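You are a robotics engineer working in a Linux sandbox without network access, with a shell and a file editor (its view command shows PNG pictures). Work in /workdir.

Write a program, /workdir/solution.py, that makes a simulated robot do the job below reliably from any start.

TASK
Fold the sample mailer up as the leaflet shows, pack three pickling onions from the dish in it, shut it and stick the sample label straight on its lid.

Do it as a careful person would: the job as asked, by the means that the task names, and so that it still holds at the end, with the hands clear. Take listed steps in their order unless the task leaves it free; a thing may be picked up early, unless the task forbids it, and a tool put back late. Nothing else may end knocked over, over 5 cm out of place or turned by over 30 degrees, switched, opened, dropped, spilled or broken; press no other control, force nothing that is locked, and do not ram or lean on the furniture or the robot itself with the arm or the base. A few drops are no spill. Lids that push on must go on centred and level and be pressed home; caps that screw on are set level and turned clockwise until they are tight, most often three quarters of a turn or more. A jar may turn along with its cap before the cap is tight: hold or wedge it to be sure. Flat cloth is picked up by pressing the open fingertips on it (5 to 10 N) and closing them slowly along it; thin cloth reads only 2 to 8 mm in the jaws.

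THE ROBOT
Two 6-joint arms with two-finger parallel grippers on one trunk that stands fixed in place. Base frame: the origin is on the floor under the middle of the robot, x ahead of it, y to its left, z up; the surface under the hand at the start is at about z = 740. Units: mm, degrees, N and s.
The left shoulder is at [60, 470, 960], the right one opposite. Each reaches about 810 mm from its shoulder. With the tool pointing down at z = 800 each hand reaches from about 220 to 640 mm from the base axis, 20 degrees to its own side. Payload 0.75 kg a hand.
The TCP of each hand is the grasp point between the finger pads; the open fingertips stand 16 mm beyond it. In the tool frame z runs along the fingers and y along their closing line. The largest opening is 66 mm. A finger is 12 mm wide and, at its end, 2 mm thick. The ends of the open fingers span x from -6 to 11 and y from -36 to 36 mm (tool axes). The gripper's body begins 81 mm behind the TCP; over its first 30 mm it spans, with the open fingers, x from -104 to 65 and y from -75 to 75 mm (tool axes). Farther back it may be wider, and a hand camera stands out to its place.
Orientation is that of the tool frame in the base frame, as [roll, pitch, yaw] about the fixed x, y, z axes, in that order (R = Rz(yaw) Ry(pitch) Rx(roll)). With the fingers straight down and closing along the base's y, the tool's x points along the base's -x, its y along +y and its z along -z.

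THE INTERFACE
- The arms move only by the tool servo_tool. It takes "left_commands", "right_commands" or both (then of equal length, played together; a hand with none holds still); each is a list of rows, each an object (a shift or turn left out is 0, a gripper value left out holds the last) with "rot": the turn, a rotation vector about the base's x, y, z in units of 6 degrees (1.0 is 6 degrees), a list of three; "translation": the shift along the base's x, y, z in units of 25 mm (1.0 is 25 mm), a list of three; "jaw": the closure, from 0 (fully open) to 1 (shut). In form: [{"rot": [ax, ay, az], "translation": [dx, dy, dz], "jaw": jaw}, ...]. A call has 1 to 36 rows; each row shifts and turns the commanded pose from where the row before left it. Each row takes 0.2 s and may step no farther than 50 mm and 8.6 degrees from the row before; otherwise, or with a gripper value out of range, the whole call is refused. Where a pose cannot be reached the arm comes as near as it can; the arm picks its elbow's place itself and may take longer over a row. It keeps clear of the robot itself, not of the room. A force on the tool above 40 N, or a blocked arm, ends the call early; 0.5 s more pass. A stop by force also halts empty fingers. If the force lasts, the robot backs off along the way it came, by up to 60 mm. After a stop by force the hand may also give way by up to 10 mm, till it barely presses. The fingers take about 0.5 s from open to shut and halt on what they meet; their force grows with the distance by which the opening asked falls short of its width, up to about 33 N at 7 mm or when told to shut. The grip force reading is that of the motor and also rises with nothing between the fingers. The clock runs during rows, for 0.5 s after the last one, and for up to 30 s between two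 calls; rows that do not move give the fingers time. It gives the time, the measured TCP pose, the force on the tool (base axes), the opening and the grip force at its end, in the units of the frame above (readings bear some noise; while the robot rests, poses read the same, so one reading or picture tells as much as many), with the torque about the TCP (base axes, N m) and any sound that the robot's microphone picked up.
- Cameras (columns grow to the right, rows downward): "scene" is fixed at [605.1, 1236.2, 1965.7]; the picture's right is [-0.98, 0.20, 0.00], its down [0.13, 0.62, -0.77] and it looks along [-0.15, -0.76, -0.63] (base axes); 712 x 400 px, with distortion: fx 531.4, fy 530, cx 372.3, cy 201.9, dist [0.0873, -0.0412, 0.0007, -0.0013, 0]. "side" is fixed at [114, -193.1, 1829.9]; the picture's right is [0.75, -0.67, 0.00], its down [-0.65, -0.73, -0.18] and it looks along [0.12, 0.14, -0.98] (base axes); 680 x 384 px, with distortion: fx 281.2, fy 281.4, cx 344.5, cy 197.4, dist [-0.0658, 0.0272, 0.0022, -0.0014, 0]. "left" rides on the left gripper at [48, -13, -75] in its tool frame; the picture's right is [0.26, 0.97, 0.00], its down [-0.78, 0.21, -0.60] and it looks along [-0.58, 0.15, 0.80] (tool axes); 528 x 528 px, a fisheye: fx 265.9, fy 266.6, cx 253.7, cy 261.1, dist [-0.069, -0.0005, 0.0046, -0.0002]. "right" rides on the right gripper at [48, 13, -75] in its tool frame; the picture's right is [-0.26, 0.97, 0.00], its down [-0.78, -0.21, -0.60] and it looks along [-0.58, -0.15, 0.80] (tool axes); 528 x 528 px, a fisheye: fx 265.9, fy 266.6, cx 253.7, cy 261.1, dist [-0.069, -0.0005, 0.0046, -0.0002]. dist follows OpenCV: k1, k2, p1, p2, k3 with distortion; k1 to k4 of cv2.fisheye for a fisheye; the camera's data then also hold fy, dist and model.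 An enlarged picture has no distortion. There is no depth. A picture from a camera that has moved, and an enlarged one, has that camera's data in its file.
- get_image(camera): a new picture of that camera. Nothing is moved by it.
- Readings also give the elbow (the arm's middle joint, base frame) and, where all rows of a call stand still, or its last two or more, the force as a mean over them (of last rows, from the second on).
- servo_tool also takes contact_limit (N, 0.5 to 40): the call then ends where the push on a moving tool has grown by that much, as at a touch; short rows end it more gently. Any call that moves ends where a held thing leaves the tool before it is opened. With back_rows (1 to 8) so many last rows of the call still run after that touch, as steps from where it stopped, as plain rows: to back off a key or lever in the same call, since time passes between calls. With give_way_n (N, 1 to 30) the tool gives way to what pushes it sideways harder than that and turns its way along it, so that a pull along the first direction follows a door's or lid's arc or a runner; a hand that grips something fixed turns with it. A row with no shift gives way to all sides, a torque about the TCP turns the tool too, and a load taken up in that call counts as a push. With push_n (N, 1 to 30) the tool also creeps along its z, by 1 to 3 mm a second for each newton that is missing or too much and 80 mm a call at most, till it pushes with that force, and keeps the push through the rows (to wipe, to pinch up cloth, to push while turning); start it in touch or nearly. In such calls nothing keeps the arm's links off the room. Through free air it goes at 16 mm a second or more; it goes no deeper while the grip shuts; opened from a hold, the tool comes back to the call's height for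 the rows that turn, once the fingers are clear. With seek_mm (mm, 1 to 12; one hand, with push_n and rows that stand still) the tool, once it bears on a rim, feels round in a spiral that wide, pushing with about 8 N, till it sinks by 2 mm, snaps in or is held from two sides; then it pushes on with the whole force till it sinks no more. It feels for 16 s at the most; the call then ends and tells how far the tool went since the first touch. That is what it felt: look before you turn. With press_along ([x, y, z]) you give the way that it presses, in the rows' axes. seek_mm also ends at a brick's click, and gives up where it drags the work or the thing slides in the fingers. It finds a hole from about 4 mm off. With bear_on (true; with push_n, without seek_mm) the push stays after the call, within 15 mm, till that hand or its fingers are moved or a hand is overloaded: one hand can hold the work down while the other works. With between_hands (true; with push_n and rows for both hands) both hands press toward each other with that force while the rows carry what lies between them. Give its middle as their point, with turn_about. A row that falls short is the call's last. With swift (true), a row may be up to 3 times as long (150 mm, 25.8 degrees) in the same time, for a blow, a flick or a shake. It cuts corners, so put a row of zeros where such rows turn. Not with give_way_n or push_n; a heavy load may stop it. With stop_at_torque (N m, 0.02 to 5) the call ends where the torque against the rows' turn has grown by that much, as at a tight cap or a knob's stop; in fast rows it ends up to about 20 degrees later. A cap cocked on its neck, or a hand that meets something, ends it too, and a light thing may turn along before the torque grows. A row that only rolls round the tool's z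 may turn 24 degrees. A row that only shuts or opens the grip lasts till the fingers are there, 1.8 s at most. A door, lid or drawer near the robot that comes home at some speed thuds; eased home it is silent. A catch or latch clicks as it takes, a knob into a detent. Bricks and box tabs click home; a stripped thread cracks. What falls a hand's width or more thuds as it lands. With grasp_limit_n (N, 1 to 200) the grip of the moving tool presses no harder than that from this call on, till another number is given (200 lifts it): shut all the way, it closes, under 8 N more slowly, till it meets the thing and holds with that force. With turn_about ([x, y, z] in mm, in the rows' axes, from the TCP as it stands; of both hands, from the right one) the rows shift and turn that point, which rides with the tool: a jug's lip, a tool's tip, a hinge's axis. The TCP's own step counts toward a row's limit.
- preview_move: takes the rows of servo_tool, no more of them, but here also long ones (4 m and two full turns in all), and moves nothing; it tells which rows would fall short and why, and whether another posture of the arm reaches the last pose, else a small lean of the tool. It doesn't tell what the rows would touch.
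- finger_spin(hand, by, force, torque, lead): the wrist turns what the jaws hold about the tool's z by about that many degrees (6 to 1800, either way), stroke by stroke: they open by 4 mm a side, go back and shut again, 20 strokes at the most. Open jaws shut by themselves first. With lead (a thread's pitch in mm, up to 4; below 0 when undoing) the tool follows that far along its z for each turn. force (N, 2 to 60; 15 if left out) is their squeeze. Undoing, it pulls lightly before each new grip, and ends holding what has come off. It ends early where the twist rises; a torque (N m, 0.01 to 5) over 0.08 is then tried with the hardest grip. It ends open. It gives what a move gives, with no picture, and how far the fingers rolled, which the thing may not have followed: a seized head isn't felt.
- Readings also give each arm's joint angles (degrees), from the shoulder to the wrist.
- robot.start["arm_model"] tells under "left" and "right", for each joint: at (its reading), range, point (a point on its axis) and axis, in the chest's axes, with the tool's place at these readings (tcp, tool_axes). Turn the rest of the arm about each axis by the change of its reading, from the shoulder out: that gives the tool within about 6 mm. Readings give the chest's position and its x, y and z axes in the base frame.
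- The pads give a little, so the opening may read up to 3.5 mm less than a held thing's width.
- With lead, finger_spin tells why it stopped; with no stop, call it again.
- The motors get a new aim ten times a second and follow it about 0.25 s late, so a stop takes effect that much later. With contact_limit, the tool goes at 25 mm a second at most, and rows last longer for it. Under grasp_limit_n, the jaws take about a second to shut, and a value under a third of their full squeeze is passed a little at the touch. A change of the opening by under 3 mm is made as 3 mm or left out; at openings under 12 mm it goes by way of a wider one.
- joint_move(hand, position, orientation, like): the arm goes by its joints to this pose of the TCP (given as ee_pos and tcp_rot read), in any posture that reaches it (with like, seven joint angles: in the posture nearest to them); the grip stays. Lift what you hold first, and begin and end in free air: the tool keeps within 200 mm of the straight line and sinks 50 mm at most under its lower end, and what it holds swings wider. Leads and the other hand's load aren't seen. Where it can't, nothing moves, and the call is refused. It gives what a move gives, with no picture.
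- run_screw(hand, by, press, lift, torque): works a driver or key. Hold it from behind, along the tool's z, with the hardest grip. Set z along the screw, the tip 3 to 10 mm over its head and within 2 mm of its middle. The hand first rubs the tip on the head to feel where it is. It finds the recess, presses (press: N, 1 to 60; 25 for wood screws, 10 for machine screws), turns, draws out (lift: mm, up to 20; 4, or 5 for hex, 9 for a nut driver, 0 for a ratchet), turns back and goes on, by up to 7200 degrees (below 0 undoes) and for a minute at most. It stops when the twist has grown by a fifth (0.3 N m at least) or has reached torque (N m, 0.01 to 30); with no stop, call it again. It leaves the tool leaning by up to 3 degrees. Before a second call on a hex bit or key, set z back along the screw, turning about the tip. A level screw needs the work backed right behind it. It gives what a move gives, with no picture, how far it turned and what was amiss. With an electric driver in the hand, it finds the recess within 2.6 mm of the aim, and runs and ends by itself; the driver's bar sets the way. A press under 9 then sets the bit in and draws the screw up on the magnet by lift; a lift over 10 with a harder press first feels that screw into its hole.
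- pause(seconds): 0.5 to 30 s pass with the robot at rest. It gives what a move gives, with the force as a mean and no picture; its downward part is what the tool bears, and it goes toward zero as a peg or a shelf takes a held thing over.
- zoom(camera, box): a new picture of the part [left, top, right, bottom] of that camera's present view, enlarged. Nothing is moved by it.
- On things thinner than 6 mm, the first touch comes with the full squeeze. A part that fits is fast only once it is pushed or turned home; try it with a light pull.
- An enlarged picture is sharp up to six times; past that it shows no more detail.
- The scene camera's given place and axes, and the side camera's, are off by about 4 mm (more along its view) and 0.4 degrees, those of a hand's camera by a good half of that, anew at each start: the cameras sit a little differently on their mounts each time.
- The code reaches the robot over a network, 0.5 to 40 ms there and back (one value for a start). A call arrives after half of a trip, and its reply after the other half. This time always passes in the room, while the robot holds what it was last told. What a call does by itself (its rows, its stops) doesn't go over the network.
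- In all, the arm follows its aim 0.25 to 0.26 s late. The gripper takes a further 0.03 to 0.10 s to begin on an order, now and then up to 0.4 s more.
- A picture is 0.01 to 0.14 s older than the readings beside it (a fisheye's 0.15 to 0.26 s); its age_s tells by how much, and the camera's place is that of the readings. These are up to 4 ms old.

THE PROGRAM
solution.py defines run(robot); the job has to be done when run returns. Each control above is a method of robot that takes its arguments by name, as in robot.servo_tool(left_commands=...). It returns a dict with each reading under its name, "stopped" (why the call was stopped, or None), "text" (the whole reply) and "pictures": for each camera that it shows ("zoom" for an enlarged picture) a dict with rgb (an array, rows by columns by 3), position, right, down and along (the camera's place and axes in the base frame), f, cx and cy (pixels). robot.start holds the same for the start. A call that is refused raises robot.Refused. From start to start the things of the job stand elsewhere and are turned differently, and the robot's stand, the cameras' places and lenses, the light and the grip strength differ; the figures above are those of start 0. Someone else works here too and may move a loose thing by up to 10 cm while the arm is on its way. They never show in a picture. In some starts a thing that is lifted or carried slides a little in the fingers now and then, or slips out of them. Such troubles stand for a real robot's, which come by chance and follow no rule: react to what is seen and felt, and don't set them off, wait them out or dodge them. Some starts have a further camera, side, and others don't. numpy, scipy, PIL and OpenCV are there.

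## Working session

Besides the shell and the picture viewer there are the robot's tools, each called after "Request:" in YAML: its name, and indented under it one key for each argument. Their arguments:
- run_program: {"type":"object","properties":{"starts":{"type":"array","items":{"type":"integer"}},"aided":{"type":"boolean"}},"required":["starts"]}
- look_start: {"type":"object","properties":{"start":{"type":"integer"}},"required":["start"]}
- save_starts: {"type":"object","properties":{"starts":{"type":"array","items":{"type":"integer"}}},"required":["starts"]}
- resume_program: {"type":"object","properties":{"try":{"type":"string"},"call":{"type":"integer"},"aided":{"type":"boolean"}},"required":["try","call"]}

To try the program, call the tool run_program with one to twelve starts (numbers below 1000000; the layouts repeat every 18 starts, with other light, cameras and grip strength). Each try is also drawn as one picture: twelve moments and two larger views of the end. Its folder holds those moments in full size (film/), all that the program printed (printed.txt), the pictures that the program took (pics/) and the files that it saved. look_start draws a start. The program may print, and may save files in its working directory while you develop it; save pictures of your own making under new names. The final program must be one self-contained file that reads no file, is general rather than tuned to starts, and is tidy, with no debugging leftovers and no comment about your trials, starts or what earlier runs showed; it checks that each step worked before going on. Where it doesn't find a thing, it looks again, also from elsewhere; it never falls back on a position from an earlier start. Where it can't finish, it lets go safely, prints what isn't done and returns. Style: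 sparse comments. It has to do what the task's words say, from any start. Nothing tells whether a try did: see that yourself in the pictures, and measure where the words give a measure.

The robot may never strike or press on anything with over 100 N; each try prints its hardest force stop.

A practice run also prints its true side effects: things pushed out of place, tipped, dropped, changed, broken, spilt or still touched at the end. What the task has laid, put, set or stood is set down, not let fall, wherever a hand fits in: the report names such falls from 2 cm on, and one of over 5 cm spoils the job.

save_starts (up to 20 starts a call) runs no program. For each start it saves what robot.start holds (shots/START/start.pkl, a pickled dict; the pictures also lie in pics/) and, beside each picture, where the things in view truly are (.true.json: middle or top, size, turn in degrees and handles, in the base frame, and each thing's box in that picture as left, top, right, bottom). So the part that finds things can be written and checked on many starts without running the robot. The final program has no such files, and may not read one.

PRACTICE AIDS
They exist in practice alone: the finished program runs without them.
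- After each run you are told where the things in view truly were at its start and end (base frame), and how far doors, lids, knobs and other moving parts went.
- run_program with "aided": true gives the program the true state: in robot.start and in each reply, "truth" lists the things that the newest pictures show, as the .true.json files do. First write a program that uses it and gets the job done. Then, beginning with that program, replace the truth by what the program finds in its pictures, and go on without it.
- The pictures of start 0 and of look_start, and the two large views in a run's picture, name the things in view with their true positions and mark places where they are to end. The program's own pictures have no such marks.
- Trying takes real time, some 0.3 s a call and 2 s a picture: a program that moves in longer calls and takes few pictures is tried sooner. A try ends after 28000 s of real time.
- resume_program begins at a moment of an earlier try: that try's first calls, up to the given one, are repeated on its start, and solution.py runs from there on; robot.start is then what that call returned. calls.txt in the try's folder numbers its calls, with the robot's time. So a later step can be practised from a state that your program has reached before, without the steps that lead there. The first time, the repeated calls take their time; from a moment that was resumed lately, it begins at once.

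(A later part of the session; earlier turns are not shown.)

```bash
cd /workdir; cat src/d_fit.py src/d_things.py
```

```text
class Shot(View):
    """A view prepared for finding card in it, with what is known of its camera's error."""

    def __init__(self, picture, source=None, sigma=(0.7, 0.2)):
        super().__init__(picture)
        self.given, self.source, self.sigma = self.T, source, np.repeat(sigma, 3)
        self.state = source.state() if source else None
        self.place()
        self.balance()

    def place(self):
        """Puts the camera where the calibration of its source says."""
        self.start, self.pivot, self.basis = self.given, self.given[:3, 3], None
        if self.source:
            self.start, self.pivot, self.basis = self.source.camera(self.given, self.state)
        self.T, self.error = self.start, np.zeros(6)

    def table_colour(self):
        grid = np.mgrid[190:620:8, -480:480:8, TABLE:TABLE + 1].reshape(3, -1).T
        uv = self.project(grid)
        seen = sample(self.rgb, uv[None])[0][self.inside(uv)]
        if len(seen) < 30:
            seen = self.rgb[::8, ::8].reshape(-1, 3)
        return np.maximum(np.median(seen[seen[:, 2] >= np.percentile(seen[:, 2], 97) * 0.75], 0), 1)

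    def balance(self):
        white = self.source.white if self.source and self.source.white is not None else self.table_colour()
        self.colour = c = cv2.GaussianBlur(self.rgb.astype(np.float32), (0, 0), 0.7) / np.float32(white)
        self.light = c.mean(2)
        self.warm = c[..., 0] - c[..., 2]
        soft = cv2.GaussianBlur(c, (0, 0), 0.8)
        self.ratio = 2 * (soft[..., 0] - soft[..., 2]) / (soft[..., 0] + soft[..., 2] + 0.08)
        self.card = np.clip((self.ratio - 0.2) / 0.16, 0, 1)
        self.clear = (1 - self.card) * np.clip((self.light - 0.33) / 0.12, 0, 1)
        self.hue = (soft[..., 1] - soft[..., 2]) / np.maximum(soft[..., 0] - soft[..., 2], 0.05)

    def moved(self, error):
        R = from_rotvec(error[3:])
        return pose(R, self.pivot + error[:3] - R @ self.pivot) @ self.start


class Mailer:
    """Where the mailer stands and how far each crease is folded."""

    def __init__(self, x, y, yaw, angles=None):
        self.place = vec(x, y, yaw)
        self.angles = dict.fromkeys(CREASES + ["tilt"], 0.0)
        self.angles.update(angles or {})

    def copy(self):
        return Mailer(*self.place, self.angles)

    @property
    def T(self):
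        return pose(turn(Z, self.place[2]), (*self.place[:2], TABLE))

    def frames(self):
        T = self.T
        return np.array([T @ F for F in panel_frames(self.angles).values()])

    def points(self):
        return np.vstack([apply(F, P) for F, P in zip(self.frames(), PANEL_GRID)])


def first_hit(frames, origin, points, skip):
    """For each line of sight, the nearest panel crossed and how far along (1 is at the point)."""
    near, which = np.full(len(points), np.inf), np.full(len(points), -1)
    for k, name in enumerate(PANELS):
        to_panel = inv(frames[k])
        o = apply(to_panel, origin)
        d = apply(to_panel, points) - o
        t = -o[2] / np.where(np.abs(d[:, 2]) < 1e-9, 1e-9, d[:, 2])
        hit = (t > 0) & (t < near) & (skip != k) & in_outline(name, o + d * t[:, None])
        near[hit], which[hit] = t[hit], k
    return near, which


def visible_edges(shot, frames):
    """Model edges in view: panel, point on it, pixel, pixel normal, whether on the outline."""
    eye = shot.T[:3, 3]
    facing = np.einsum("ki,ki->k", frames[:, :3, 2], eye - frames[:, :3, 3])
    F = frames[EDGE_PANEL]
    local = EDGE_AT + np.outer(np.sign(facing)[EDGE_PANEL] * CARD / 2, Z)
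    crease = EDGE_BEYOND >= 0
    local[crease] += EDGE_OUT[crease] * 1.0
    P = np.einsum("kij,kj->ki", F[:, :3, :3], local) + F[:, :3, 3]
    out = np.einsum("kij,kj->ki", F[:, :3, :3], EDGE_OUT)
    along = np.cross(F[:, :3, 2], out)
    uv = shot.project(P)
    t = shot.project(P + along * 0.5) - uv
    n = np.column_stack([t[:, 1], -t[:, 0]]) / (np.linalg.norm(t, axis=1)[:, None] + 1e-9)
    spread = np.einsum("ki,ki->k", n, shot.project(P + out) - uv)
    n *= np.sign(spread)[:, None]
    distance = np.linalg.norm(P - eye, axis=1)
    near, _ = first_hit(frames, eye, P - out * 2, EDGE_PANEL)
    ok = shot.inside(uv, 6) & ((1 - near) * distance < 4) & (np.abs(spread) > 0.1)
    ok &= np.abs(facing[EDGE_PANEL]) / distance > 0.12
    beside = eye + shot.rays(uv + n * 5) * distance[:, None]
    near, behind = first_hit(frames, eye, beside, EDGE_PANEL)
    near2, _ = first_hit(frames, eye, eye + shot.rays(uv + n * 2.5) * distance[:, None], EDGE_PANEL)
    outline = (behind < 0) & ~np.isfinite(near2)
    bent = np.einsum("ki,ki->k", F[:, :3, 2], frames[behind][:, :3, 2]) < 0.9
    gap = np.abs(np.einsum("ki,ki->k", frames[behind][:, :3, 2], P - frames[behind][:, :3, 3]))
    inner = (behind >= 0) & ((gap > 7) | (crease & bent & (behind == EDGE_BEYOND)))
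    outline &= ~crease | (np.einsum("ki,ki->k", F[:, :3, 2], frames[EDGE_BEYOND][:, :3, 2]) < 0.9)
    ok &= outline | inner
    return EDGE_PANEL[ok], local[ok], uv[ok], n[ok], outline[ok]


def find_edges(shot, uv, n, outline, reach):
    """How far along each normal the edge shows in the picture, and how surely."""
    d = np.arange(-reach - 7, reach + 8)
    side = np.column_stack([-n[:, 1], n[:, 0]])
    line = uv[:, None] + n[:, None] * d[None, :, None]
    valid = shot.inside(line, 1)
    stack = np.dstack([shot.card, shot.clear, shot.warm, np.log(shot.colour[..., 0] + 0.05)])
    profile = sum(sample(stack, line + side[:, None] * k) for k in (-1.5, 0, 1.5)) / 3
    card, clear, warm, red = np.moveaxis(profile, -1, 0)

    def window(a, first, last):
        return sum(np.roll(a, -k, 1) for k in range(first, last + 1)) / (last - first + 1)

    fall = (np.roll(warm, 1, 1) - np.roll(warm, -1, 1)) / (window(warm, -4, -2).clip(0.03) + 0.02)
    rim = window(card * valid, -4, -2) * window(clear * valid, 3, 5) * np.clip(fall, 0, 1) / 0.4
    step = np.abs(np.roll(red, 1, 1) - np.roll(red, -1, 1))
    fold = window(card * valid, -5, -2) * window(card * valid, 2, 5) * np.clip(step / 0.16, 0, 1.5) * 0.7
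    score = np.where(outline[:, None], rim, fold)[:, 6:-6]
    d = d[6:-6]
    best = np.argmax(np.minimum(score[:, 1:-1], 1) * (1 - 0.5 * (d[1:-1] / (reach + 1.0)) ** 2)
                     + 0.01 * score[:, 1:-1], 1) + 1
    k = np.arange(len(uv))
    for _ in range(2):
        best = np.clip(best + np.argmax([score[k, best + j] for j in (-1, 0, 1)], 0) - 1, 1, len(d) - 2)
    a, b, c = score[k, best - 1], score[k, best], score[k, best + 1]
    shift = np.clip(0.5 * (c - a) / np.maximum(2 * b - a - c, 1e-6), -0.5, 0.5)
    weight = np.clip((b - 0.25) / 0.35, 0, 1) * np.where(outline, 1, 0.5)
    return d[best] + shift, weight


def fit(mailer, shots, place_sigma=(5, 5, 2), free=None, reaches=(24, 14, 8, 4, 3), learn=False):
    """Moves the model and the cameras till the edges match. free: crease -> doubt in degrees."""
    free = free or {}
    names = list(free)
    count = 3 + len(names)
    prior = np.r_[mailer.place, [mailer.angles[c] for c in names], np.zeros(6 * len(shots))]
    sigma = np.concatenate([place_sigma, list(free.values())] + [s.sigma for s in shots])
    spread = np.diag(sigma ** 2.0)
    bases = {}
    for i, shot in enumerate(shots):
        if shot.source:
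            B = bases.setdefault(shot.source, np.zeros((len(sigma), shot.basis.shape[1])))
            B[count + 6 * i:count + 6 * i + 6] = shot.basis
    for source, B in bases.items():
        spread += B @ source.spread @ B.T
    stiffness = np.linalg.inv(spread)
    x = np.concatenate([prior[:count]] + [s.error for s in shots])

    def model(x):
        return Mailer(*x[:3], {**mailer.angles, **dict(zip(names, x[3:count]))})

    def world(frames, panel, local):
        F = frames[panel]
        return np.einsum("kij,kj->ki", F[:, :3, :3], local) + F[:, :3, 3]

    for reach in reaches:
        frames = model(x).frames()
        nudged = [model(x + 0.05 * e).frames() for e in np.eye(len(x))[:count]]
        rows = []
        for i, shot in enumerate(shots):
            mine = slice(count + 6 * i, count + 6 * i + 6)
            shot.T = shot.moved(x[mine])
            panel, local, uv, n, outline = visible_edges(shot, frames)
            shot.matches = None
            if not len(uv):
                continue
            d, w = find_edges(shot, uv, n, outline, reach)
            J = np.zeros((len(uv), len(x)))
            for j in range(count):
                J[:, j] = np.sum(n * (shot.project(world(nudged[j], panel, local)) - uv), 1) / 0.05
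            P = world(frames, panel, local)
            for j, e in enumerate(np.eye(6)):
                J[:, mine.start + j] = np.sum(n * (shot.project(P, shot.moved(x[mine] + 0.05 * e)) - uv), 1) / 0.05
            shot.matches = (uv, n, d, w, outline, panel)
            rows.append((J, d, w))
        if not rows:
            break
        J, d, w = (np.concatenate(a) for a in zip(*rows))
        step = np.zeros(len(x))
        for scale in (0.6, 0.4, 0.25, 0.25):
            scale = max(reach * scale, 1.0)
            W = w / (1 + ((d - J @ step) / scale) ** 2) ** 2 / (9 + 2 * scale ** 2)
            H = J.T @ (J * W[:, None]) + stiffness
            step = np.linalg.solve(H, J.T @ (W * d) + stiffness @ (prior - x))
        x = x + step
    found = model(x)
    found.doubt = dict(zip(["x", "y", "yaw"] + names, np.sqrt(np.diag(np.linalg.inv(H))))) if rows else {}
    found.support = float(np.sum(w * (np.abs(d - J @ step) < 1.5))) if rows else 0.0
    found.cost = float((x - prior) @ stiffness @ (x - prior))
    for i, shot in enumerate(shots):
        shot.error = x[count + 6 * i:count + 6 * i + 6]
        shot.T = shot.moved(shot.error)
    if learn and rows:
        for source, B in bases.items():
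            gain = source.spread @ B.T @ stiffness
            source.errors = source.errors + gain @ (x - prior)
            source.spread = source.spread - gain @ (spread - np.linalg.inv(H)) @ gain.T
    return found



def panel_grid(step):
    grid = np.mgrid[-240:240:step, -125:295:step, 0:1].reshape(3, -1).T.astype(float)
    return [grid[in_outline(name, grid, 2)] for name in PANELS]


PANEL_GRID = panel_grid(16)


def search(mailer, shots, reach, turns):
    """The place, within reach of the present one, at which most of the model falls on card."""
    best = mailer.copy()
    points = np.vstack([apply(F, P) for F, P in zip(panel_frames(mailer.angles).values(), PANEL_GRID)])
    for step, span, yaws in ((20, reach, turns), (5, 15, np.arange(-6, 7, 2))):
        shifts = np.mgrid[-span:span + 1:step, -span:span + 1:step, 0:1].reshape(3, -1).T
        scores = []
        for yaw in yaws:
            P = apply(Mailer(*best.place + (0, 0, yaw)).T, points) + shifts[:, None]
            score = -0.01 * (np.linalg.norm(shifts, axis=1) + abs(yaw))
            for shot in shots:
                uv = shot.project(P)
                score = score + np.sum(sample(shot.card - shot.clear, uv) * shot.inside(uv), 1)
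            scores.append(score)
        i, j = np.unravel_index(np.argmax(scores), np.shape(scores))
        best.place = best.place + (*shifts[j, :2], yaws[i])
    return best


def agreement(mailer, shots, reach=2):
    """How well the pictures bear out the model: its outline filled, and its edges."""
    frames, total = mailer.frames(), 0.0
    for shot in shots:
        mask = np.zeros(shot.card.shape, np.uint8)
        for k, (_, _, _, outline) in enumerate(PANELS.values()):
            corners = np.c_[outline, np.zeros(len(outline))]
            rim = np.linspace(corners, np.roll(corners, -1, 0), 4, endpoint=False, axis=1).reshape(-1, 3)
            cv2.fillPoly(mask, [np.rint(shot.project(apply(frames[k], rim)) * 8).astype(np.int32)], 1, shift=3)
        scale = np.linalg.norm(shot.T[:3, 3] - frames[0][:3, 3]) / shot.f[0]
        total += np.sum((shot.card - shot.clear)[mask > 0]) * scale ** 2 / 60
        _, _, uv, n, outline = visible_edges(shot, frames)
        if len(uv):
            seen = sample(np.maximum(shot.card, shot.clear), np.stack([uv - 3 * n, uv + 3 * n])).min(0)
            total += np.sum(find_edges(shot, uv, n, outline, reach)[1] - 0.3 * seen * np.where(outline, 1, 0.5))
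    return total


def level_grid(low, high, z, step):
    grid = np.mgrid[low[0]:high[0]:step, low[1]:high[1]:step].transpose(1, 2, 0)
    return np.dstack([grid, np.full(grid.shape[:2], z)])


def onion_colour(shot, mailer):
    """Where a picture is yellower than the mailer's card."""
    uv = shot.project(mailer.points())[None]
    hues = sample(shot.hue, uv)[shot.inside(uv) & (sample(shot.card, uv) > 0.5)]
    hue = np.median(hues) if len(hues) > 40 else 0.55
    return shot.card * np.clip((shot.hue - hue - 0.04) / 0.06, 0, 1) * np.clip((shot.light - 0.2) / 0.15, 0, 1)


def find_onions(shots, mailer):
    """The middles of the onions in view, the surest first."""
    grid = level_grid((130, -440), (660, 600), TABLE + 23, 2.0)
    onion, table = np.zeros((2, *grid.shape[:2]))
    for shot in shots:
        uv = shot.project(grid)
        weight = shot.inside(uv) * (1 if shot.fisheye else 0.4)
        onion += weight * sample(onion_colour(shot, mailer), uv)
        table += weight * sample(shot.clear, uv)
    mask = onion / (onion + 2 * table + 0.1)
    r = 2 * np.hypot(*np.mgrid[-20:21, -20:21])
    disc, ring = r < 19, (r > 28) & (r < 40)
    score, found = cv2.filter2D(mask, -1, disc / disc.sum() - ring / ring.sum()), []
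    while score.max() > 0.3:
        middle = grid[np.unravel_index(score.argmax(), score.shape)]
        score[np.linalg.norm(grid - middle, axis=2) < 34] = 0
        for _ in range(3):
            near = mask * (np.linalg.norm(grid - middle, axis=2) < 23)
            middle = np.tensordot(near, grid) / near.sum()
        found.append(middle)
    return found


FEEDER_TOP = TABLE + 75


def label_frame(place, z=FEEDER_TOP):
    """x runs along the label from its free end, y across it; the origin is its middle."""
    return pose(turn(Z, place[2]), (*place[:2], z))


def spot_label(shots):
    """Roughly where a white label lies on its dark feeder: x, y and heading."""
    grid = level_grid((120, -600), (560, -180), FEEDER_TOP, 3.0)
    cells = np.mgrid[-110:111:3, -110:111:3, 0:1].reshape(3, -1).T
    maps = []
    for shot in shots:
        uv = shot.project(grid)
        maps.append(np.where(shot.inside(uv), np.clip(sample(shot.light, uv), 0.35, 0.75) * 5 - 2.75, 0))
    best = (0.45, None)
    for heading in range(-60, 61, 6):
        a, b, _ = (cells @ turn(Z, heading)).T.reshape(3, 74, 74)
        white = (np.abs(a) < 42) & (np.abs(b) < 27)
        dark = (a > -15) & (a < 90) & (np.abs(b) < 55) & ((a > 48) | (np.abs(b) > 33))
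        score = sum(np.maximum(np.minimum(cv2.filter2D(m, -1, white / white.sum()), cv2.filter2D(m, -1, -1.0 * dark / dark.sum())), 0)
                    for m in maps)
        if score.max() > best[0]:
            best = score.max(), vec(*grid[np.unravel_index(score.argmax(), score.shape)][:2], heading)
    return best[1]


def fit_label(shots, place, z=FEEDER_TOP, reach=12):
    """The place near this one at which the label's outline parts white from darker ground, and how clearly it does."""
    along, across = np.arange(-42, 43, 3.0), np.arange(-27, 28, 3.0)
    rim = np.array([(a, 30 * s, 0, 0, s, 0) for a in along for s in (1, -1)] + [(45 * s, b, 0, s, 0, 0) for b in across for s in (1, -1)])
    for step, width in ((reach / 4, 3.0), (1.0, 1.5), (0.3, 1.0)):
        offsets = np.mgrid[-4:5, -4:5, -4:5].reshape(3, -1).T * (step, step, min(step, 2.0))
        frames = np.array([label_frame(place + d, z) for d in offsets])
        inner, outer = (np.einsum("kij,nj->kni", frames[:, :3, :3], rim[:, :3] + k * rim[:, 3:]) + frames[:, None, :3, 3]
                        for k in (-width, width))
        score = 0
        for shot in shots:
            a, b, blue = shot.project(inner), shot.project(outer), shot.colour[..., 2]
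            score = score + np.mean(np.clip(sample(blue, a) - sample(blue, b), -0.1, 0.4) * shot.inside(b), 1)
        place = place + offsets[score.argmax()]
    return place, score.max() / 0.4
```

```bash
cd /workdir; cat src/e_arm.py src/f_rig.py
```

```text
JOINTS = (0, 1, 3, 4, 5, 6)
STIFFNESS = vec(1.3, 4.0, 4.5, 0.7, 2.6, 0.15)  # N m a degree


class FixedCamera:
    """A room camera's error of place and aim."""

    def __init__(self):
        self.errors, self.white = np.zeros(6), None
        self.spread = np.diag(np.repeat([5.0, 0.4], 3) ** 2)

    def state(self):
        return None

    def camera(self, given, state):
        T = shifted(given, self.errors)
        return T, T[:3, 3], np.eye(6)


class Hand:
    """One arm: its readings, its last command, and the model of where it truly is."""

    def __init__(self, name, start):
        self.name, self.side = name, 1 if name == "left" else -1
        model = start["arm_model"][name]
        chest = vec(*start["chest position"])
        self.at = np.array(model["at"])[list(JOINTS)]
        self.range = np.array(model["range"])[list(JOINTS)]
        self.points = np.array(model["point"])[list(JOINTS)] + chest
        self.axes = np.array([unit(model["axis"][j]) for j in JOINTS])
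        axes = Rotation.from_matrix(np.array(model["tool_axes"]).T).as_matrix()
        self.home = pose(axes, model["tcp"] + chest)
        self.update(start)
        self.jaw = 0.0
        # A joint rests short of its command: by its play in the way it last went, and by its sag.
        self.lag = vec(0.18, 0.7, 0.4, 0.16, 0.18, 0.12, 0.66, 0.53, 0.38, 0.38, 0.2, 0.7, 0.4)
        self.lag_spread = np.diag(np.r_[np.zeros(6), 0.03 + 0.12 * self.lag] ** 2)
        self.restart()
        # Joint offsets, then the shift and turn of the camera on its mount.
        self.errors, self.white = np.zeros(12), None
        self.spread = np.diag(vec(0.6, 0.8, 0.8, 2.5, 2.5, 3.5, 2.5, 2.5, 2.5, 0.25, 0.25, 0.25) ** 2)
        self.local = np.zeros(6)

    def update(self, reply):
        n = self.name
        R = Rotation.from_euler("xyz", reply[n + "_tcp_rot"], degrees=True).as_matrix()
        self.read = pose(R, reply[n + "_ee_pos"])
        self.q = np.array(reply[n + "_joint angles"], float)[list(JOINTS)]
        self.force = vec(*reply[n + "_ft_force"])
        self.width = reply[n + "_gripper_width"]

    def restart(self):
        """At the start and after a stop, the command is the one that keeps the arm where it is."""
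        self.goal, self.bend, self.lean, self.push = self.q.copy(), np.zeros(6), np.zeros(6), np.zeros(3)
        self.command = self.chain(self.q + self.lag_terms(self.q) @ self.lag)[0]
        self.lag_spread[:6, :6] += np.diag([2, 2, 3, 0.8, 0.5, 0.2]) ** 2

    def step(self, q, jaw, push):
        """The servo row that brings the arm to these joint angles, pushing with that force."""
        bend = self.deflection(q, push)
        self.lean = np.clip(self.lean + (q + bend - self.goal - self.bend) / 0.15, -1, 1)
        self.goal, self.bend, self.jaw, self.push = q, bend, jaw, push
        d = difference(self.chain(q + bend + self.lag_terms(q) @ self.lag)[0], self.command)
        d /= max(1, np.linalg.norm(d[:3]) / 49, np.linalg.norm(d[3:]) / 8.5)
        self.command = shifted(self.command, d)
        return {"translation": (d[:3] / 25).tolist(), "rot": (d[3:] / 6).tolist(), "jaw": float(jaw)}

    def lag_terms(self, q):
        T, axes, points = self.chain(q)
        weight = T[:3, 3] - 120 * T[:3, 2]
        levers = ((1, (weight - points[1]) / 400), (2, (weight - points[2]) / 300),
                  (1, (points[2] - points[1]) / 300), (3, T[:3, 2]), (4, T[:3, 2]))
        A = np.hstack([np.diag(self.lean), np.zeros((6, 7))])
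        for k, (j, lever) in enumerate(levers):
            A[j, 6 + k] = axes[j] @ np.cross(lever, Z)
        for j in (1, 2):
            A[j, 10 + j] = self.lean[j] * (abs(A[j, 5 + j]) - 1)
        return A

    def learn_lag(self, drift):
        """Refines the lag, and where the command really lies, from a hand at rest in free air."""
        J, P = self.jacobian(self.q)[1], self.lag_spread
        P[:3, :3] += np.eye(3) * drift ** 2
        H = np.hstack([-np.eye(6), J @ self.lag_terms(self.q)])
        H[3:, 3:6] = -self.read[:3, :3]
        noise = J @ np.diag((0.25 + self.lag[:6] * (1 - np.abs(self.lean))) ** 2) @ J.T + 0.01 * np.eye(6)
        gain = P @ H.T @ np.linalg.inv(H @ P @ H.T + noise)
        step = gain @ (difference(self.command, self.read) - H[:, 6:] @ self.lag)
        self.lag_spread = P - gain @ H @ P
        self.lag = self.lag + step[6:]
        self.command = shifted(self.command, np.r_[step[:3], self.read[:3, :3] @ step[3:6]])

    def chain(self, q):
        """Tool pose, and each joint's axis and point, at these joint angles."""
        T, axes, points = np.eye(4), [], []
        turns = Rotation.from_rotvec(self.axes * np.radians(q - self.at)[:, None]).as_matrix()
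        for R, a, p in zip(turns, self.axes, self.points):
            axes.append(T[:3, :3] @ a)
            points.append(apply(T, p))
            T = T @ pose(R, p - R @ p)
        return T @ self.home, np.array(axes), np.array(points)

    def jacobian(self, q):
        T, axes, points = self.chain(q)
        return T, np.vstack([np.radians(np.cross(axes, T[:3, 3] - points)).T, axes.T])

    def state(self):
        return self.q.copy(), self.read.copy()

    def corrected(self, q, read):
        return self.chain(q + self.errors[:6])[0] @ inv(self.chain(q)[0]) @ read

    def camera(self, given, state):
        """True camera pose, the TCP, and how both change with each calibration error."""
        tool = self.corrected(*state)
        T = tool @ shifted(np.eye(4), self.errors[6:]) @ inv(state[1]) @ given
        J = self.jacobian(state[0] + self.errors[:6])[1]
        return T, tool[:3, 3], np.hstack([J, np.kron(np.eye(2), tool[:3, :3])])

    @property
    def T(self):
        """Where the tool truly is."""
        return shifted(self.corrected(self.q, self.read), self.local)

    @property
    def aimed(self):
        """Where the tool is meant to be."""
        return shifted(self.chain(self.goal + self.errors[:6])[0], self.local)

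    def deflection(self, q, force):
        return np.degrees(self.jacobian(q)[1][:3].T @ force) / 1000 / STIFFNESS

    def solve(self, target, q, offset=0.0):
        """Joint angles near q that give this pose, and by how much they miss it."""
        scale = vec(1, 1, 1, 3, 3, 3)
        for _ in range(30):
            T, J = self.jacobian(q)
            e = difference(target, T) * scale
            if np.abs(e).max() < 0.05:
                break
            J = J * scale[:, None]
            step = np.linalg.solve(J.T @ J + 0.01 * np.eye(6), J.T @ e)
            q = np.clip(q + step / max(1, np.abs(step).max() / 15), *(self.range.T + [[3], [-3]] + offset))
        return q, np.abs(e).max()

    def posture(self, target):
        """Joint angles for a pose, with the elbow up and the wrist bent down."""
        for roll in (0, 110, -110):
            q, miss = self.solve(shifted(target, -self.local), vec(40, 20, 80, 0, 70, roll), self.errors[:6])
            if miss < 1.5 and q[4] > 0:
                return q - self.errors[:6]
        raise OutOfReach(f"the {self.name} hand can't reach {np.round(target[:3, 3])}")

    def rows_between(self, a, b):
        poses = [self.chain(q)[0] for q in np.linspace(a, b, 7)]
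        d = np.array([difference(A, B) for A, B in zip(poses, poses[1:])]) * 6
        return int(max(*np.linalg.norm(d[:, :3], axis=1) / 32, *np.linalg.norm(d[:, 3:], axis=1) / 7.5)) + 1

    def route(self, end, jaw, things):
        """Postures by way of which the gripper gets to `end` well clear of these points."""
        def room(q):
            return clearance(self.chain(q + self.errors[:6])[0], min(jaw, self.jaw), things)

        nodes = [self.goal, end]
        stops = [self.posture(pose(aim(-Z, -X), vec(1, self.side, 1) * at))[:3]
                 for at in ((330, 260, 900), (290, 150, 900), (330, 330, 980), (300, 60, 960), (420, 300, 900))]
        for q in nodes[:2]:
            T = self.chain(q)[0]
            aside = [self.solve(shifted(T, d), q) for d in (45 * Z, 100 * Z, -60 * T[:3, 2], 70 * self.side * Y)]
            nodes += [p for p, miss in aside if miss < 1.5] + [np.r_[stop, q[3:]] for stop in stops]
        need = [min(25, room(q) - 2) for q in nodes[:2]] + [25] * len(nodes)
        cost = np.array([[3 + np.abs((a - b) * (1, 1, 1, 0.5, 0.5, 0.5)).max() for b in nodes] for a in nodes])
        checked = set()
        while True:
            towards, path = dijkstra(cost, indices=1, return_predecessors=True)[1], [0]
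            while path[-1] != 1:
                path.append(towards[path[-1]])
            legs = {(min(leg), max(leg)) for leg in zip(path, path[1:])} - checked
            if not legs:
                return [nodes[k] for k in path[1:]]
            for i, j in legs:
                least = min(room(q) for q in np.linspace(nodes[i], nodes[j], 2 * self.rows_between(nodes[i], nodes[j]) + 1))
                cost[i, j] = cost[j, i] = cost[i, j] + 3 * max(0, min(need[i], need[j]) - least) ** 2 + 1e4 * (least <= 0)
            checked |= legs


def hull(jaw):
    """The gripper as boxes in its tool frame: rail, camera, motor, wrist and three parts of the fingers."""
    half = 33 * (1 - jaw)
    return np.array([[(-25, -77, -112), (25, 77, -82)], [(40, -25, -100), (65, 25, -75)],
                     [(-104, -27, -150), (-30, 27, -105)], [(-35, -35, -235), (35, 35, -112)],
                     [(-27, -half - 38, -82), (31, half + 38, -45)], [(-20, -half - 25, -45), (24, half + 25, -15)],
                     [(-12, -half - 13, -15), (16, half + 13, 16)]], float)


def box_points(low, high, step=22):
    axes = [np.linspace(a, b, int((b - a) / step) + 2) for a, b in zip(low, high)]
    grid = np.stack(np.meshgrid(*axes), -1).reshape(-1, 3)
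    return grid[np.any((grid == low) | (grid == high), 1)]


def clearance(T, jaw, points):
    """How near a gripper at this pose comes to the points or the table."""
    boxes = hull(jaw)
    q = apply(inv(T), points[np.linalg.norm(points - apply(T, -100 * Z), axis=1) < 200])[:, None]
    gaps = np.linalg.norm(np.maximum(np.maximum(boxes[:, 0] - q, q - boxes[:, 1]), 0), axis=2)
    return min(gaps.min(initial=50), T[2, 3] + (boxes * T[2, :3]).min(1).sum(1).min() - TABLE)


def difference(A, B):
    return np.r_[A[:3, 3] - B[:3, 3], rotvec(A[:3, :3] @ B[:3, :3].T)]


def shifted(T, d):
    d = np.asarray(d, float)
    R = T[:3, :3] if len(d) == 3 else from_rotvec(d[3:]) @ T[:3, :3]
    return pose(R, T[:3, 3] + d[:3])


def between(A, B, t):
    return shifted(A, difference(B, A) * t)


class Rig:
    """Both arms and the cameras; poses given to it are true ones in the base frame."""

    def __init__(self, robot):
        self.robot = robot
        self.left, self.right = Hand("left", robot.start), Hand("right", robot.start)
        self.hands = (self.left, self.right)
        self.fixed = {n: View(p) for n, p in robot.start["pictures"].items() if n not in ("left", "right")}
        self.sources = {"left": self.left, "right": self.right, **{name: FixedCamera() for name in self.fixed}}
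        self.reply, self.clicks = robot.start, 0

    def take(self, reply):
        self.reply = reply
        heard(reply)
        self.clicks += str(reply.get("heard")).count("click")
        for hand in self.hands:
            hand.update(reply)
        return reply

    def wait(self, seconds=0.5):
        self.take(self.robot.pause(seconds=seconds))

    def shot(self, camera, box=None):
        if box is None:
            picture = seen(self.robot.get_image(camera=camera))["pictures"][camera]
        else:
            picture = seen(self.robot.zoom(camera=camera, box=[int(b) for b in box]))["pictures"]["zoom"]
        source = self.sources[camera]
        return Shot(picture, source, (0.8, 0.2) if source in self.hands else (0.3, 0.02))

    def close_ups(self, points, margin):
        """What each room camera shows of these points and that many mm around them."""
        shots = []
        for name, view in self.fixed.items():
            uv, size = view.project(points), view.rgb.shape[1::-1]
            pad = margin * view.f[0] / np.linalg.norm(points.mean(0) - view.T[:3, 3])
            low, high = np.clip([uv.min(0) - pad, uv.max(0) + pad], 0, size)
            if min(high - low) > 20:
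                shots.append(self.shot(name, [*low, *high]))
        return shots

    def plan(self, paths, speed, spin):
        """Joint angles, jaw values and pushes, row by row, for paths played in step."""
        rows = {hand: [] for hand in paths}
        q = {h: h.goal + h.errors[:6] for h in paths}
        here = {h: (h.aimed, h.jaw, h.push) for h in paths}
        for k in range(max(len(path) for path in paths.values())):
            goal = {}
            for hand, path in paths.items():
                step = path[min(k, len(path) - 1)]
                step = step if isinstance(step, tuple) else (step,)
                goal[hand] = [old if new is None else new for new, old in zip(step + (None, None), here[hand])]
            count = 1
            for hand in paths:
                d = difference(goal[hand][0], here[hand][0])
                count = max(count, np.linalg.norm(d[:3]) / speed, np.linalg.norm(d[3:]) / spin,
                            np.linalg.norm(goal[hand][2] - here[hand][2]) / 4)
            count = int(np.ceil(count - 1e-3))
            for hand in paths:
                (A, _, a), (B, jaw, b) = here[hand], goal[hand]
                for t in np.arange(1, count + 1) / count:
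                    target = shifted(between(A, B, t), -hand.local)
                    q[hand], miss = hand.solve(target, q[hand], hand.errors[:6])
                    if miss > 1.5:
                        raise OutOfReach(f"the {hand.name} hand can't reach {np.round(target[:3, 3])} ({np.round(q[hand])})")
                    rows[hand].append((q[hand] - hand.errors[:6], jaw, a + (b - a) * t))
            here = goal
        return rows

    def play(self, rows, **options):
        while count := min(36, len(next(iter(rows.values())))):
            commands = {hand.name + "_commands": [hand.step(*row) for row in path[:count]] for hand, path in rows.items()}
            stopped = self.take(self.robot.servo_tool(**commands, **options))["stopped"]
            if stopped:
                log("STOP", stopped[:70])
                rows = {h: rows.get(h) or [(h.goal, h.jaw, h.push)] * len(next(iter(rows.values()))) for h in self.hands}
                for hand in self.hands:
                    hand.restart()
                row = re.search(r"row (\d+).*held thing", stopped)
                if not row:
                    return stopped
                count = int(row[1]) - 1 if int(row[1]) > 1 else 0
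            rows = {hand: path[count:] for hand, path in rows.items()}
        return None

    def move(self, paths, speed=30, spin=7, **options):
        """paths: hand -> poses, or (pose, jaw, push) with None for no change. Tells why it was stopped, if it was."""
        holders = {h: h.push for h in self.hands if h not in paths and h.push.any()}
        stopped = self.play(self.plan(paths, speed, spin), **options)
        if stopped and holders:
            self.play(self.plan({h: [(h.aimed, None, 0.7 * push)] for h, push in holders.items()}, speed, spin))
        return stopped

    def swing(self, hand, postures, jaw):
        """Takes a hand through these joint angles, so that the wrist rolls the way it can."""
        rows = [(q, jaw, np.zeros(3)) for a, b in zip([hand.goal] + postures, postures)
                for q in np.linspace(a, b, hand.rows_between(a, b) + 1)[1:]]
        if stopped := self.play({hand: rows}):
            raise Failed(f"a hand met something on its way: {stopped}")

    def fly(self, paths, speed=30, spin=7, within=None):
        """A move through free air; with a tolerance, the hands are then trimmed to it."""
        rows = self.plan(paths, speed, spin)
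        stopped = self.play({hand: path + path[-1:] for hand, path in rows.items()})
        for attempt in range(5):
            if stopped:
                raise Failed(f"a hand met something on its way: {stopped}")
            for hand in rows:
                hand.learn_lag(0.2 if attempt == 0 else 1.0)
            rows = {h: [(h.goal, h.jaw, h.push)] * 2 for h in rows
                    if within and attempt < 4 and np.linalg.norm(difference(h.aimed, h.T)[:3]) > within}
            if not rows:
                return
            for hand in rows:
                off = hand.goal - hand.q
                hand.lean = np.where(np.abs(off) > 0.12, np.sign(off), hand.lean)
            stopped = self.play(rows)
```

```bash
cd /workdir; cat src/g_job.py
```

```text
STAND = box_points((110, -560, 805), (175, 560, 850))


def lean(degrees, heading=0.0):
    """The way from the fingertips to the wrist: tilted from upright toward u, turned by heading toward v."""
    return vec(sin(degrees) * cos(heading), sin(degrees) * sin(heading), cos(degrees))


def facing(degrees, heading, roll):
    """The camera's side of a leaning hand: toward the robot at no heading and roll, upward at a roll of 90."""
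    level = vec(sin(heading), -cos(heading), 0)
    return level * cos(roll) + np.cross(level, lean(degrees, heading)) * sin(roll)


class Bench:
    """Moves given in the mailer's frame. side is 1 for the right hand and -1 for the left, which mirrors u."""

    def __init__(self, rig, mailer):
        self.rig, self.mailer, self.around = rig, mailer, {}

    def hand(self, side):
        return self.rig.right if side > 0 else self.rig.left

    def along(self, side, v):
        return self.mailer.T[:3, :3] @ (vec(side, 1, 1) * v)

    def tool(self, side, at, back, camera=-Y, finger=None, gap=66.0):
        """Tool pose with the shut fingertips at a point, or the tip of the finger that lies toward `finger`."""
        R = aim(-self.along(side, back), self.along(side, camera))
        tip = vec(2, 0, 16)
        if finger is not None:
            tip[1] = np.sign(R[:, 1] @ self.along(side, finger)) * (gap / 2 + 0.5)
        return pose(R, apply(self.mailer.T, vec(side, 1, 1) * at) - R @ tip)

    def above(self, T, height):
        return shifted(T, (0, 0, max(0.0, TABLE + height - T[2, 3])))

    def rise(self, hands, height):
        paths = {h: [(self.above(h.aimed, height), None, np.zeros(3))] for h in hands if h.aimed[2, 3] < TABLE + height - 2}
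        if paths:
            self.rig.fly(paths)

    def things(self, hand):
        """Points on all that a hand has to keep clear of."""
        frames, other = self.mailer.frames(), self.hand(hand.side)
        card = [apply(F, np.vstack([P, EDGE_AT[EDGE_PANEL == k][::2]])) for k, (F, P) in enumerate(zip(frames, PANEL_GRID))]
        gripper = [apply(other.T, box_points(*box)) for box in hull(other.jaw)]
        return np.vstack(card + gripper + [STAND] + list(self.around.values()))

    def cross(self, hand, T, jaw):
        self.rig.swing(hand, hand.route(hand.posture(T), jaw, self.things(hand)), jaw)

    def park(self, *sides, height=100):
        """Takes hands to their own sides of the mailer, from where their cameras see it."""
        self.rise([self.hand(side) for side in sides], height)
        for side in sides:
            self.cross(self.hand(side), self.tool(side, vec(250, -25, 130), Z), self.hand(side).jaw)

    def travel(self, goals, height=60, within=1.5):
        """Each hand rises, crosses over at that height or more, and comes down to its (pose, jaw)."""
        self.rise(goals, height)
        for hand, (T, jaw) in goals.items():
            self.cross(hand, self.above(T, height), jaw)
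        self.rig.fly({h: [T] for h, (T, _) in goals.items()}, within=within)

    def go(self, side, T, jaw, height=60):
        self.travel({self.hand(side): (T, jaw)}, height)

    def expect(self, **angles):
        self.mailer.angles.update(angles)

    def views(self):
        rig, frames = self.rig, self.mailer.frames()
        points = np.vstack([apply(F, P[::4]) for F, P in zip(frames, PANEL_GRID) if len(P)])
        return rig.close_ups(points, 70) + [rig.shot(hand.name) for hand in rig.hands]

    def look(self, **ranges):
        """Finds the mailer anew, with the named creases anywhere in their ranges. Tells how far it has moved."""
        before, shots = self.mailer, self.views()
        free = {name: 3.0 for name, angle in before.angles.items() if abs(angle) > 0.5}
        free.update({name: 8.0 for name in ranges})

        def fitted(guess):
            for shot in shots:
                shot.place()
            return fit(guess, shots, (8, 8, 4), free, (16, 9, 5, 3, 3))

        found = fitted(before)
        elsewhere = search(before, shots, 120, np.arange(-30, 31, 10))
        if np.abs((elsewhere.place - found.place) * (1, 1, 3)).max() > 14:
            found = max([(agreement(m, shots), k, m) for k, m in enumerate(fitted(g) for g in (elsewhere, before))])[2]
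        for name, (low, high) in ranges.items():
            guesses = [Mailer(*found.place, {**found.angles, name: a}) for a in np.arange(low, high + 1, 7.0)]
            guess = max(guesses + [found], key=lambda m: agreement(m, shots, 4))
            if abs(guess.angles[name] - found.angles[name]) > 7:
                found = fitted(guess)
        self.mailer = found
        looked(self, shots, ranges)
        return np.abs((found.place - before.place) * (1, 1, 2)).max()

    def touch(self, goals, force, gap=6):
        """Lowers each hand from over its pose till it presses on what lies there. Tells how much higher that is."""
        rig = self.rig
        rig.move({h: [shifted(T, (0, 0, gap))] * 2 for h, T in goals.items()}, speed=6)
        heights = {h: [h.T[2, 3] - T[2, 3]] for h, T in goals.items()}
        for h in goals:
            h.command = shifted(h.command, (0, 0, np.clip(heights[h][0] - gap, -6, 3)))
        moving = list(goals)
        for height in [*np.arange(gap - 4.5, 2, -4), *np.arange(1.5, -14, -2)]:
            rig.move({h: [shifted(goals[h], (0, 0, height))] for h in moving}, speed=4)
            for h in moving:
                heights[h].append(h.T[2, 3] - goals[h][2, 3])
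            moving = [h for h in moving if heights[h][-1] < height + 2.6 or heights[h][-2] > heights[h][-1] + 0.7]
            if not moving:
                break
        else:
            raise Failed("a hand felt no surface under it")
        for h, T in goals.items():
            log("   touch", h.name, np.array(heights[h]), "xy", (h.T - T)[:2, 3], h.force)
        sunk = self.press({h: shifted(T, (0, 0, heights[h][-1])) for h, T in goals.items()}, force)
        return [heights[h][-1] - sunk[h] for h in goals]

    def press(self, goals, force):
        """Pushes down with that force, short of the robot's force stop, following what gives. Tells how far it gave."""
        sunk, pressing, push = dict.fromkeys(goals, 0.0), list(goals), min(force, 10)
        for _ in range(8):
            self.rig.move({h: [(shifted(goals[h], -sunk[h] * Z), None, -push * Z)] for h in pressing})
            gave = {h: goals[h][2, 3] - sunk[h] - h.T[2, 3] for h in pressing}
            log("   touch press", push, [(h.force, round(gave[h], 1)) for h in pressing])
            pressing = [h for h in pressing if (push < force or gave[h] > 1.5) and np.linalg.norm(h.force) < 24]
            if not pressing:
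                break
            for h in pressing:
                sunk[h] += max(gave[h] - 0.8, 0)
            push = min(force, push + 4)
        return sunk

    def bear(self, hand, steps):
        """Goes on step by step till the hand pushes as hard as it safely can."""
        for step in steps:
            stopped = self.rig.move({hand: [step]}, speed=4)
            log("   touch bear", hand.force, np.linalg.norm(hand.force), (hand.T - hand.aimed)[:3, 3])
            if stopped or np.linalg.norm(hand.force) > 28:
                return

    def land(self, goals, force, gap=6):
        """A touch at table level, which also corrects the hands' height."""
        for hand, height in zip(goals, self.touch(goals, force, gap)):
            hand.local[2] -= height

    def hold(self, side, at, back, camera=-Y, height=60, force=18, gap=6):
        """Presses the card on the table with one hand's shut fingertips."""
        hand, T = self.hand(side), self.tool(side, vec(*at, CARD + 1), back, camera)
        self.go(side, shifted(T, (0, 0, gap + 16)), 1, height)
        self.land({hand: T}, force, gap)

    def lift_off(self, *sides):
        hands = [self.hand(side) for side in sides]
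        self.rig.move({h: [(shifted(h.aimed, (0, 0, 15)), None, np.zeros(3))] for h in hands}, speed=8)

    def drag(self, place, points):
        """Slides the card to a place under both hands' fingertips."""
        def tools():
            R = self.mailer.T[:3, :3].T
            return {self.hand(s): self.tool(s, vec(*points, CARD + 1), R @ lean(25, -90 * s) * (s, 1, 1),
                                            R @ -X * (s, 1, 1)) for s in (1, -1)}

        self.travel({h: (shifted(T, (0, 0, 22)), 1) for h, T in tools().items()})
        self.land(tools(), 9)
        first, paths = self.mailer.place, {h: [] for h in self.rig.hands}
        last = tools()
        for t in np.linspace(0.2, 1, 5):
            self.mailer.place = first + (place - first) * t * 1.2
            for h, T in tools().items():
                paths[h].append((T, None, -9 * Z + 3 * unit(T[:3, 3] - last[h][:3, 3] + 1e-6)))
            last = tools()
        self.rig.move(paths, speed=16, spin=5)
        self.lift_off(1, -1)
        self.mailer.place = place

    def bring(self, place, points, within=(10, 10, 4)):
        """Drags the card till it lies at a place."""
        for _ in range(5):
            if np.all(np.abs(self.mailer.place - place) <= within):
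                return
            self.drag(np.array(place, float), points)
            self.park(1, -1, height=70)
            self.look()
        raise Failed("the mailer won't slide to where it can be worked on")

    def scoop(self, side, hinge, out, length, angle, force, camera=-Y, height=60):
        """Bends a flat flap up: one fingertip bears on its edge and carries it by friction. Tells if it held."""
        rig, hand, out = self.rig, self.hand(side), vec(*out, 0)
        back = out * sin(8) + Z * cos(8)

        def at(r, a, rise=0.0):
            return self.tool(side, vec(*hinge, 0.3 + rise) + r * (out * cos(a) + Z * sin(a)), back, camera, out)

        def push(a):
            return self.along(side, -0.85 * force * (out * cos(a) + Z * sin(a)))

        self.go(side, at(length + 5, 0, 22), 0, height)
        self.land({hand: at(length + 5, 0)}, 4)
        rig.move({hand: [(at(length, 0), None, push(0) - 4 * Z)]}, speed=3)
        where(self,hand,'edge',at(length,0))
        rig.move({hand: [(hand.aimed, 1, push(0) - down * Z) for down in np.repeat((3, 2, 1, 0), 3)]}, grasp_limit_n=force)
        where(self,hand,'seat',at(length,0))
        rig.move({hand: [(at(length, a), None, push(a)) for a in (6, 12, 18, 24, 30)]}, speed=3)
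        lifted = hand.width
        rig.wait(1.2)
        held = hand.width > max(30, lifted - 7)
        where(self,hand,'top %d %s'%(lifted,held),at(length,30))
        angle = angle if held else 30
        if angle > 30:
            rig.move({hand: [(at(length, a), None, push(a)) for a in np.linspace(30, angle, 5)[1:]]}, speed=3)
            where(self,hand,'top')
        rig.move({hand: [(at(length + 6, angle), 0, np.zeros(3)), at(length + 16, angle)]}, speed=4, grasp_limit_n=200)
        return held


def calibrate(rig):
    """Finds the flat blank and, by viewing it from many sides, the errors of the arms and the cameras."""
    def stand(at, z, x):
        rig.fly({h: [pose(aim(vec(1, h.side, 1) * z, vec(1, h.side, 1) * x), vec(1, h.side, 1) * at)] for h in rig.hands})
        return [rig.shot(h.name) for h in rig.hands]

    shots = stand((300, 330, 980), -Z, -X) + [rig.shot(name) for name in rig.fixed]
    for shot in shots:
        shot.source.white = shot.table_colour()
    shots = shots[2:] + rig.close_ups(np.mgrid[150:601:450, -300:301:600, TABLE:TABLE + 1].reshape(3, -1).T, 0)
    for at, z, x in (((330, 130, 900), (0, 0, -1), (-1, 0, 0)), ((330, 130, 860), (0, -0.2, -1), (0, 1, 0)),
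                     ((330, 130, 840), (0, -0.6, -1), (1, 0.8, 0)), ((330, 130, 860), (0, -0.2, -1), (0, 1, 0)),
                     ((300, 130, 860), (-0.3, -0.5, -1), (-1, 0, 0)), ((300, 130, 860), (0.4, 0, -1), (-1, -1, 0))):
        shots += stand(at, z, x)
    mailer = search(Mailer(300, 0, -90), shots, 180, np.arange(-180, 180, 10))
    spreads = {source: source.spread for source in rig.sources.values()}
    for reaches in ((40, 30, 20, 10, 5, 3), (6, 3, 3)):
        for source, spread in spreads.items():
            source.spread = spread
        for shot in shots:
            shot.place()
        mailer = fit(mailer, shots, (15, 15, 6), reaches=reaches, learn=True)
    log('calib', mailer.place, mailer.support, mailer.cost, FRESH.get('at'), rig.left.errors, rig.right.errors)
    return mailer
```

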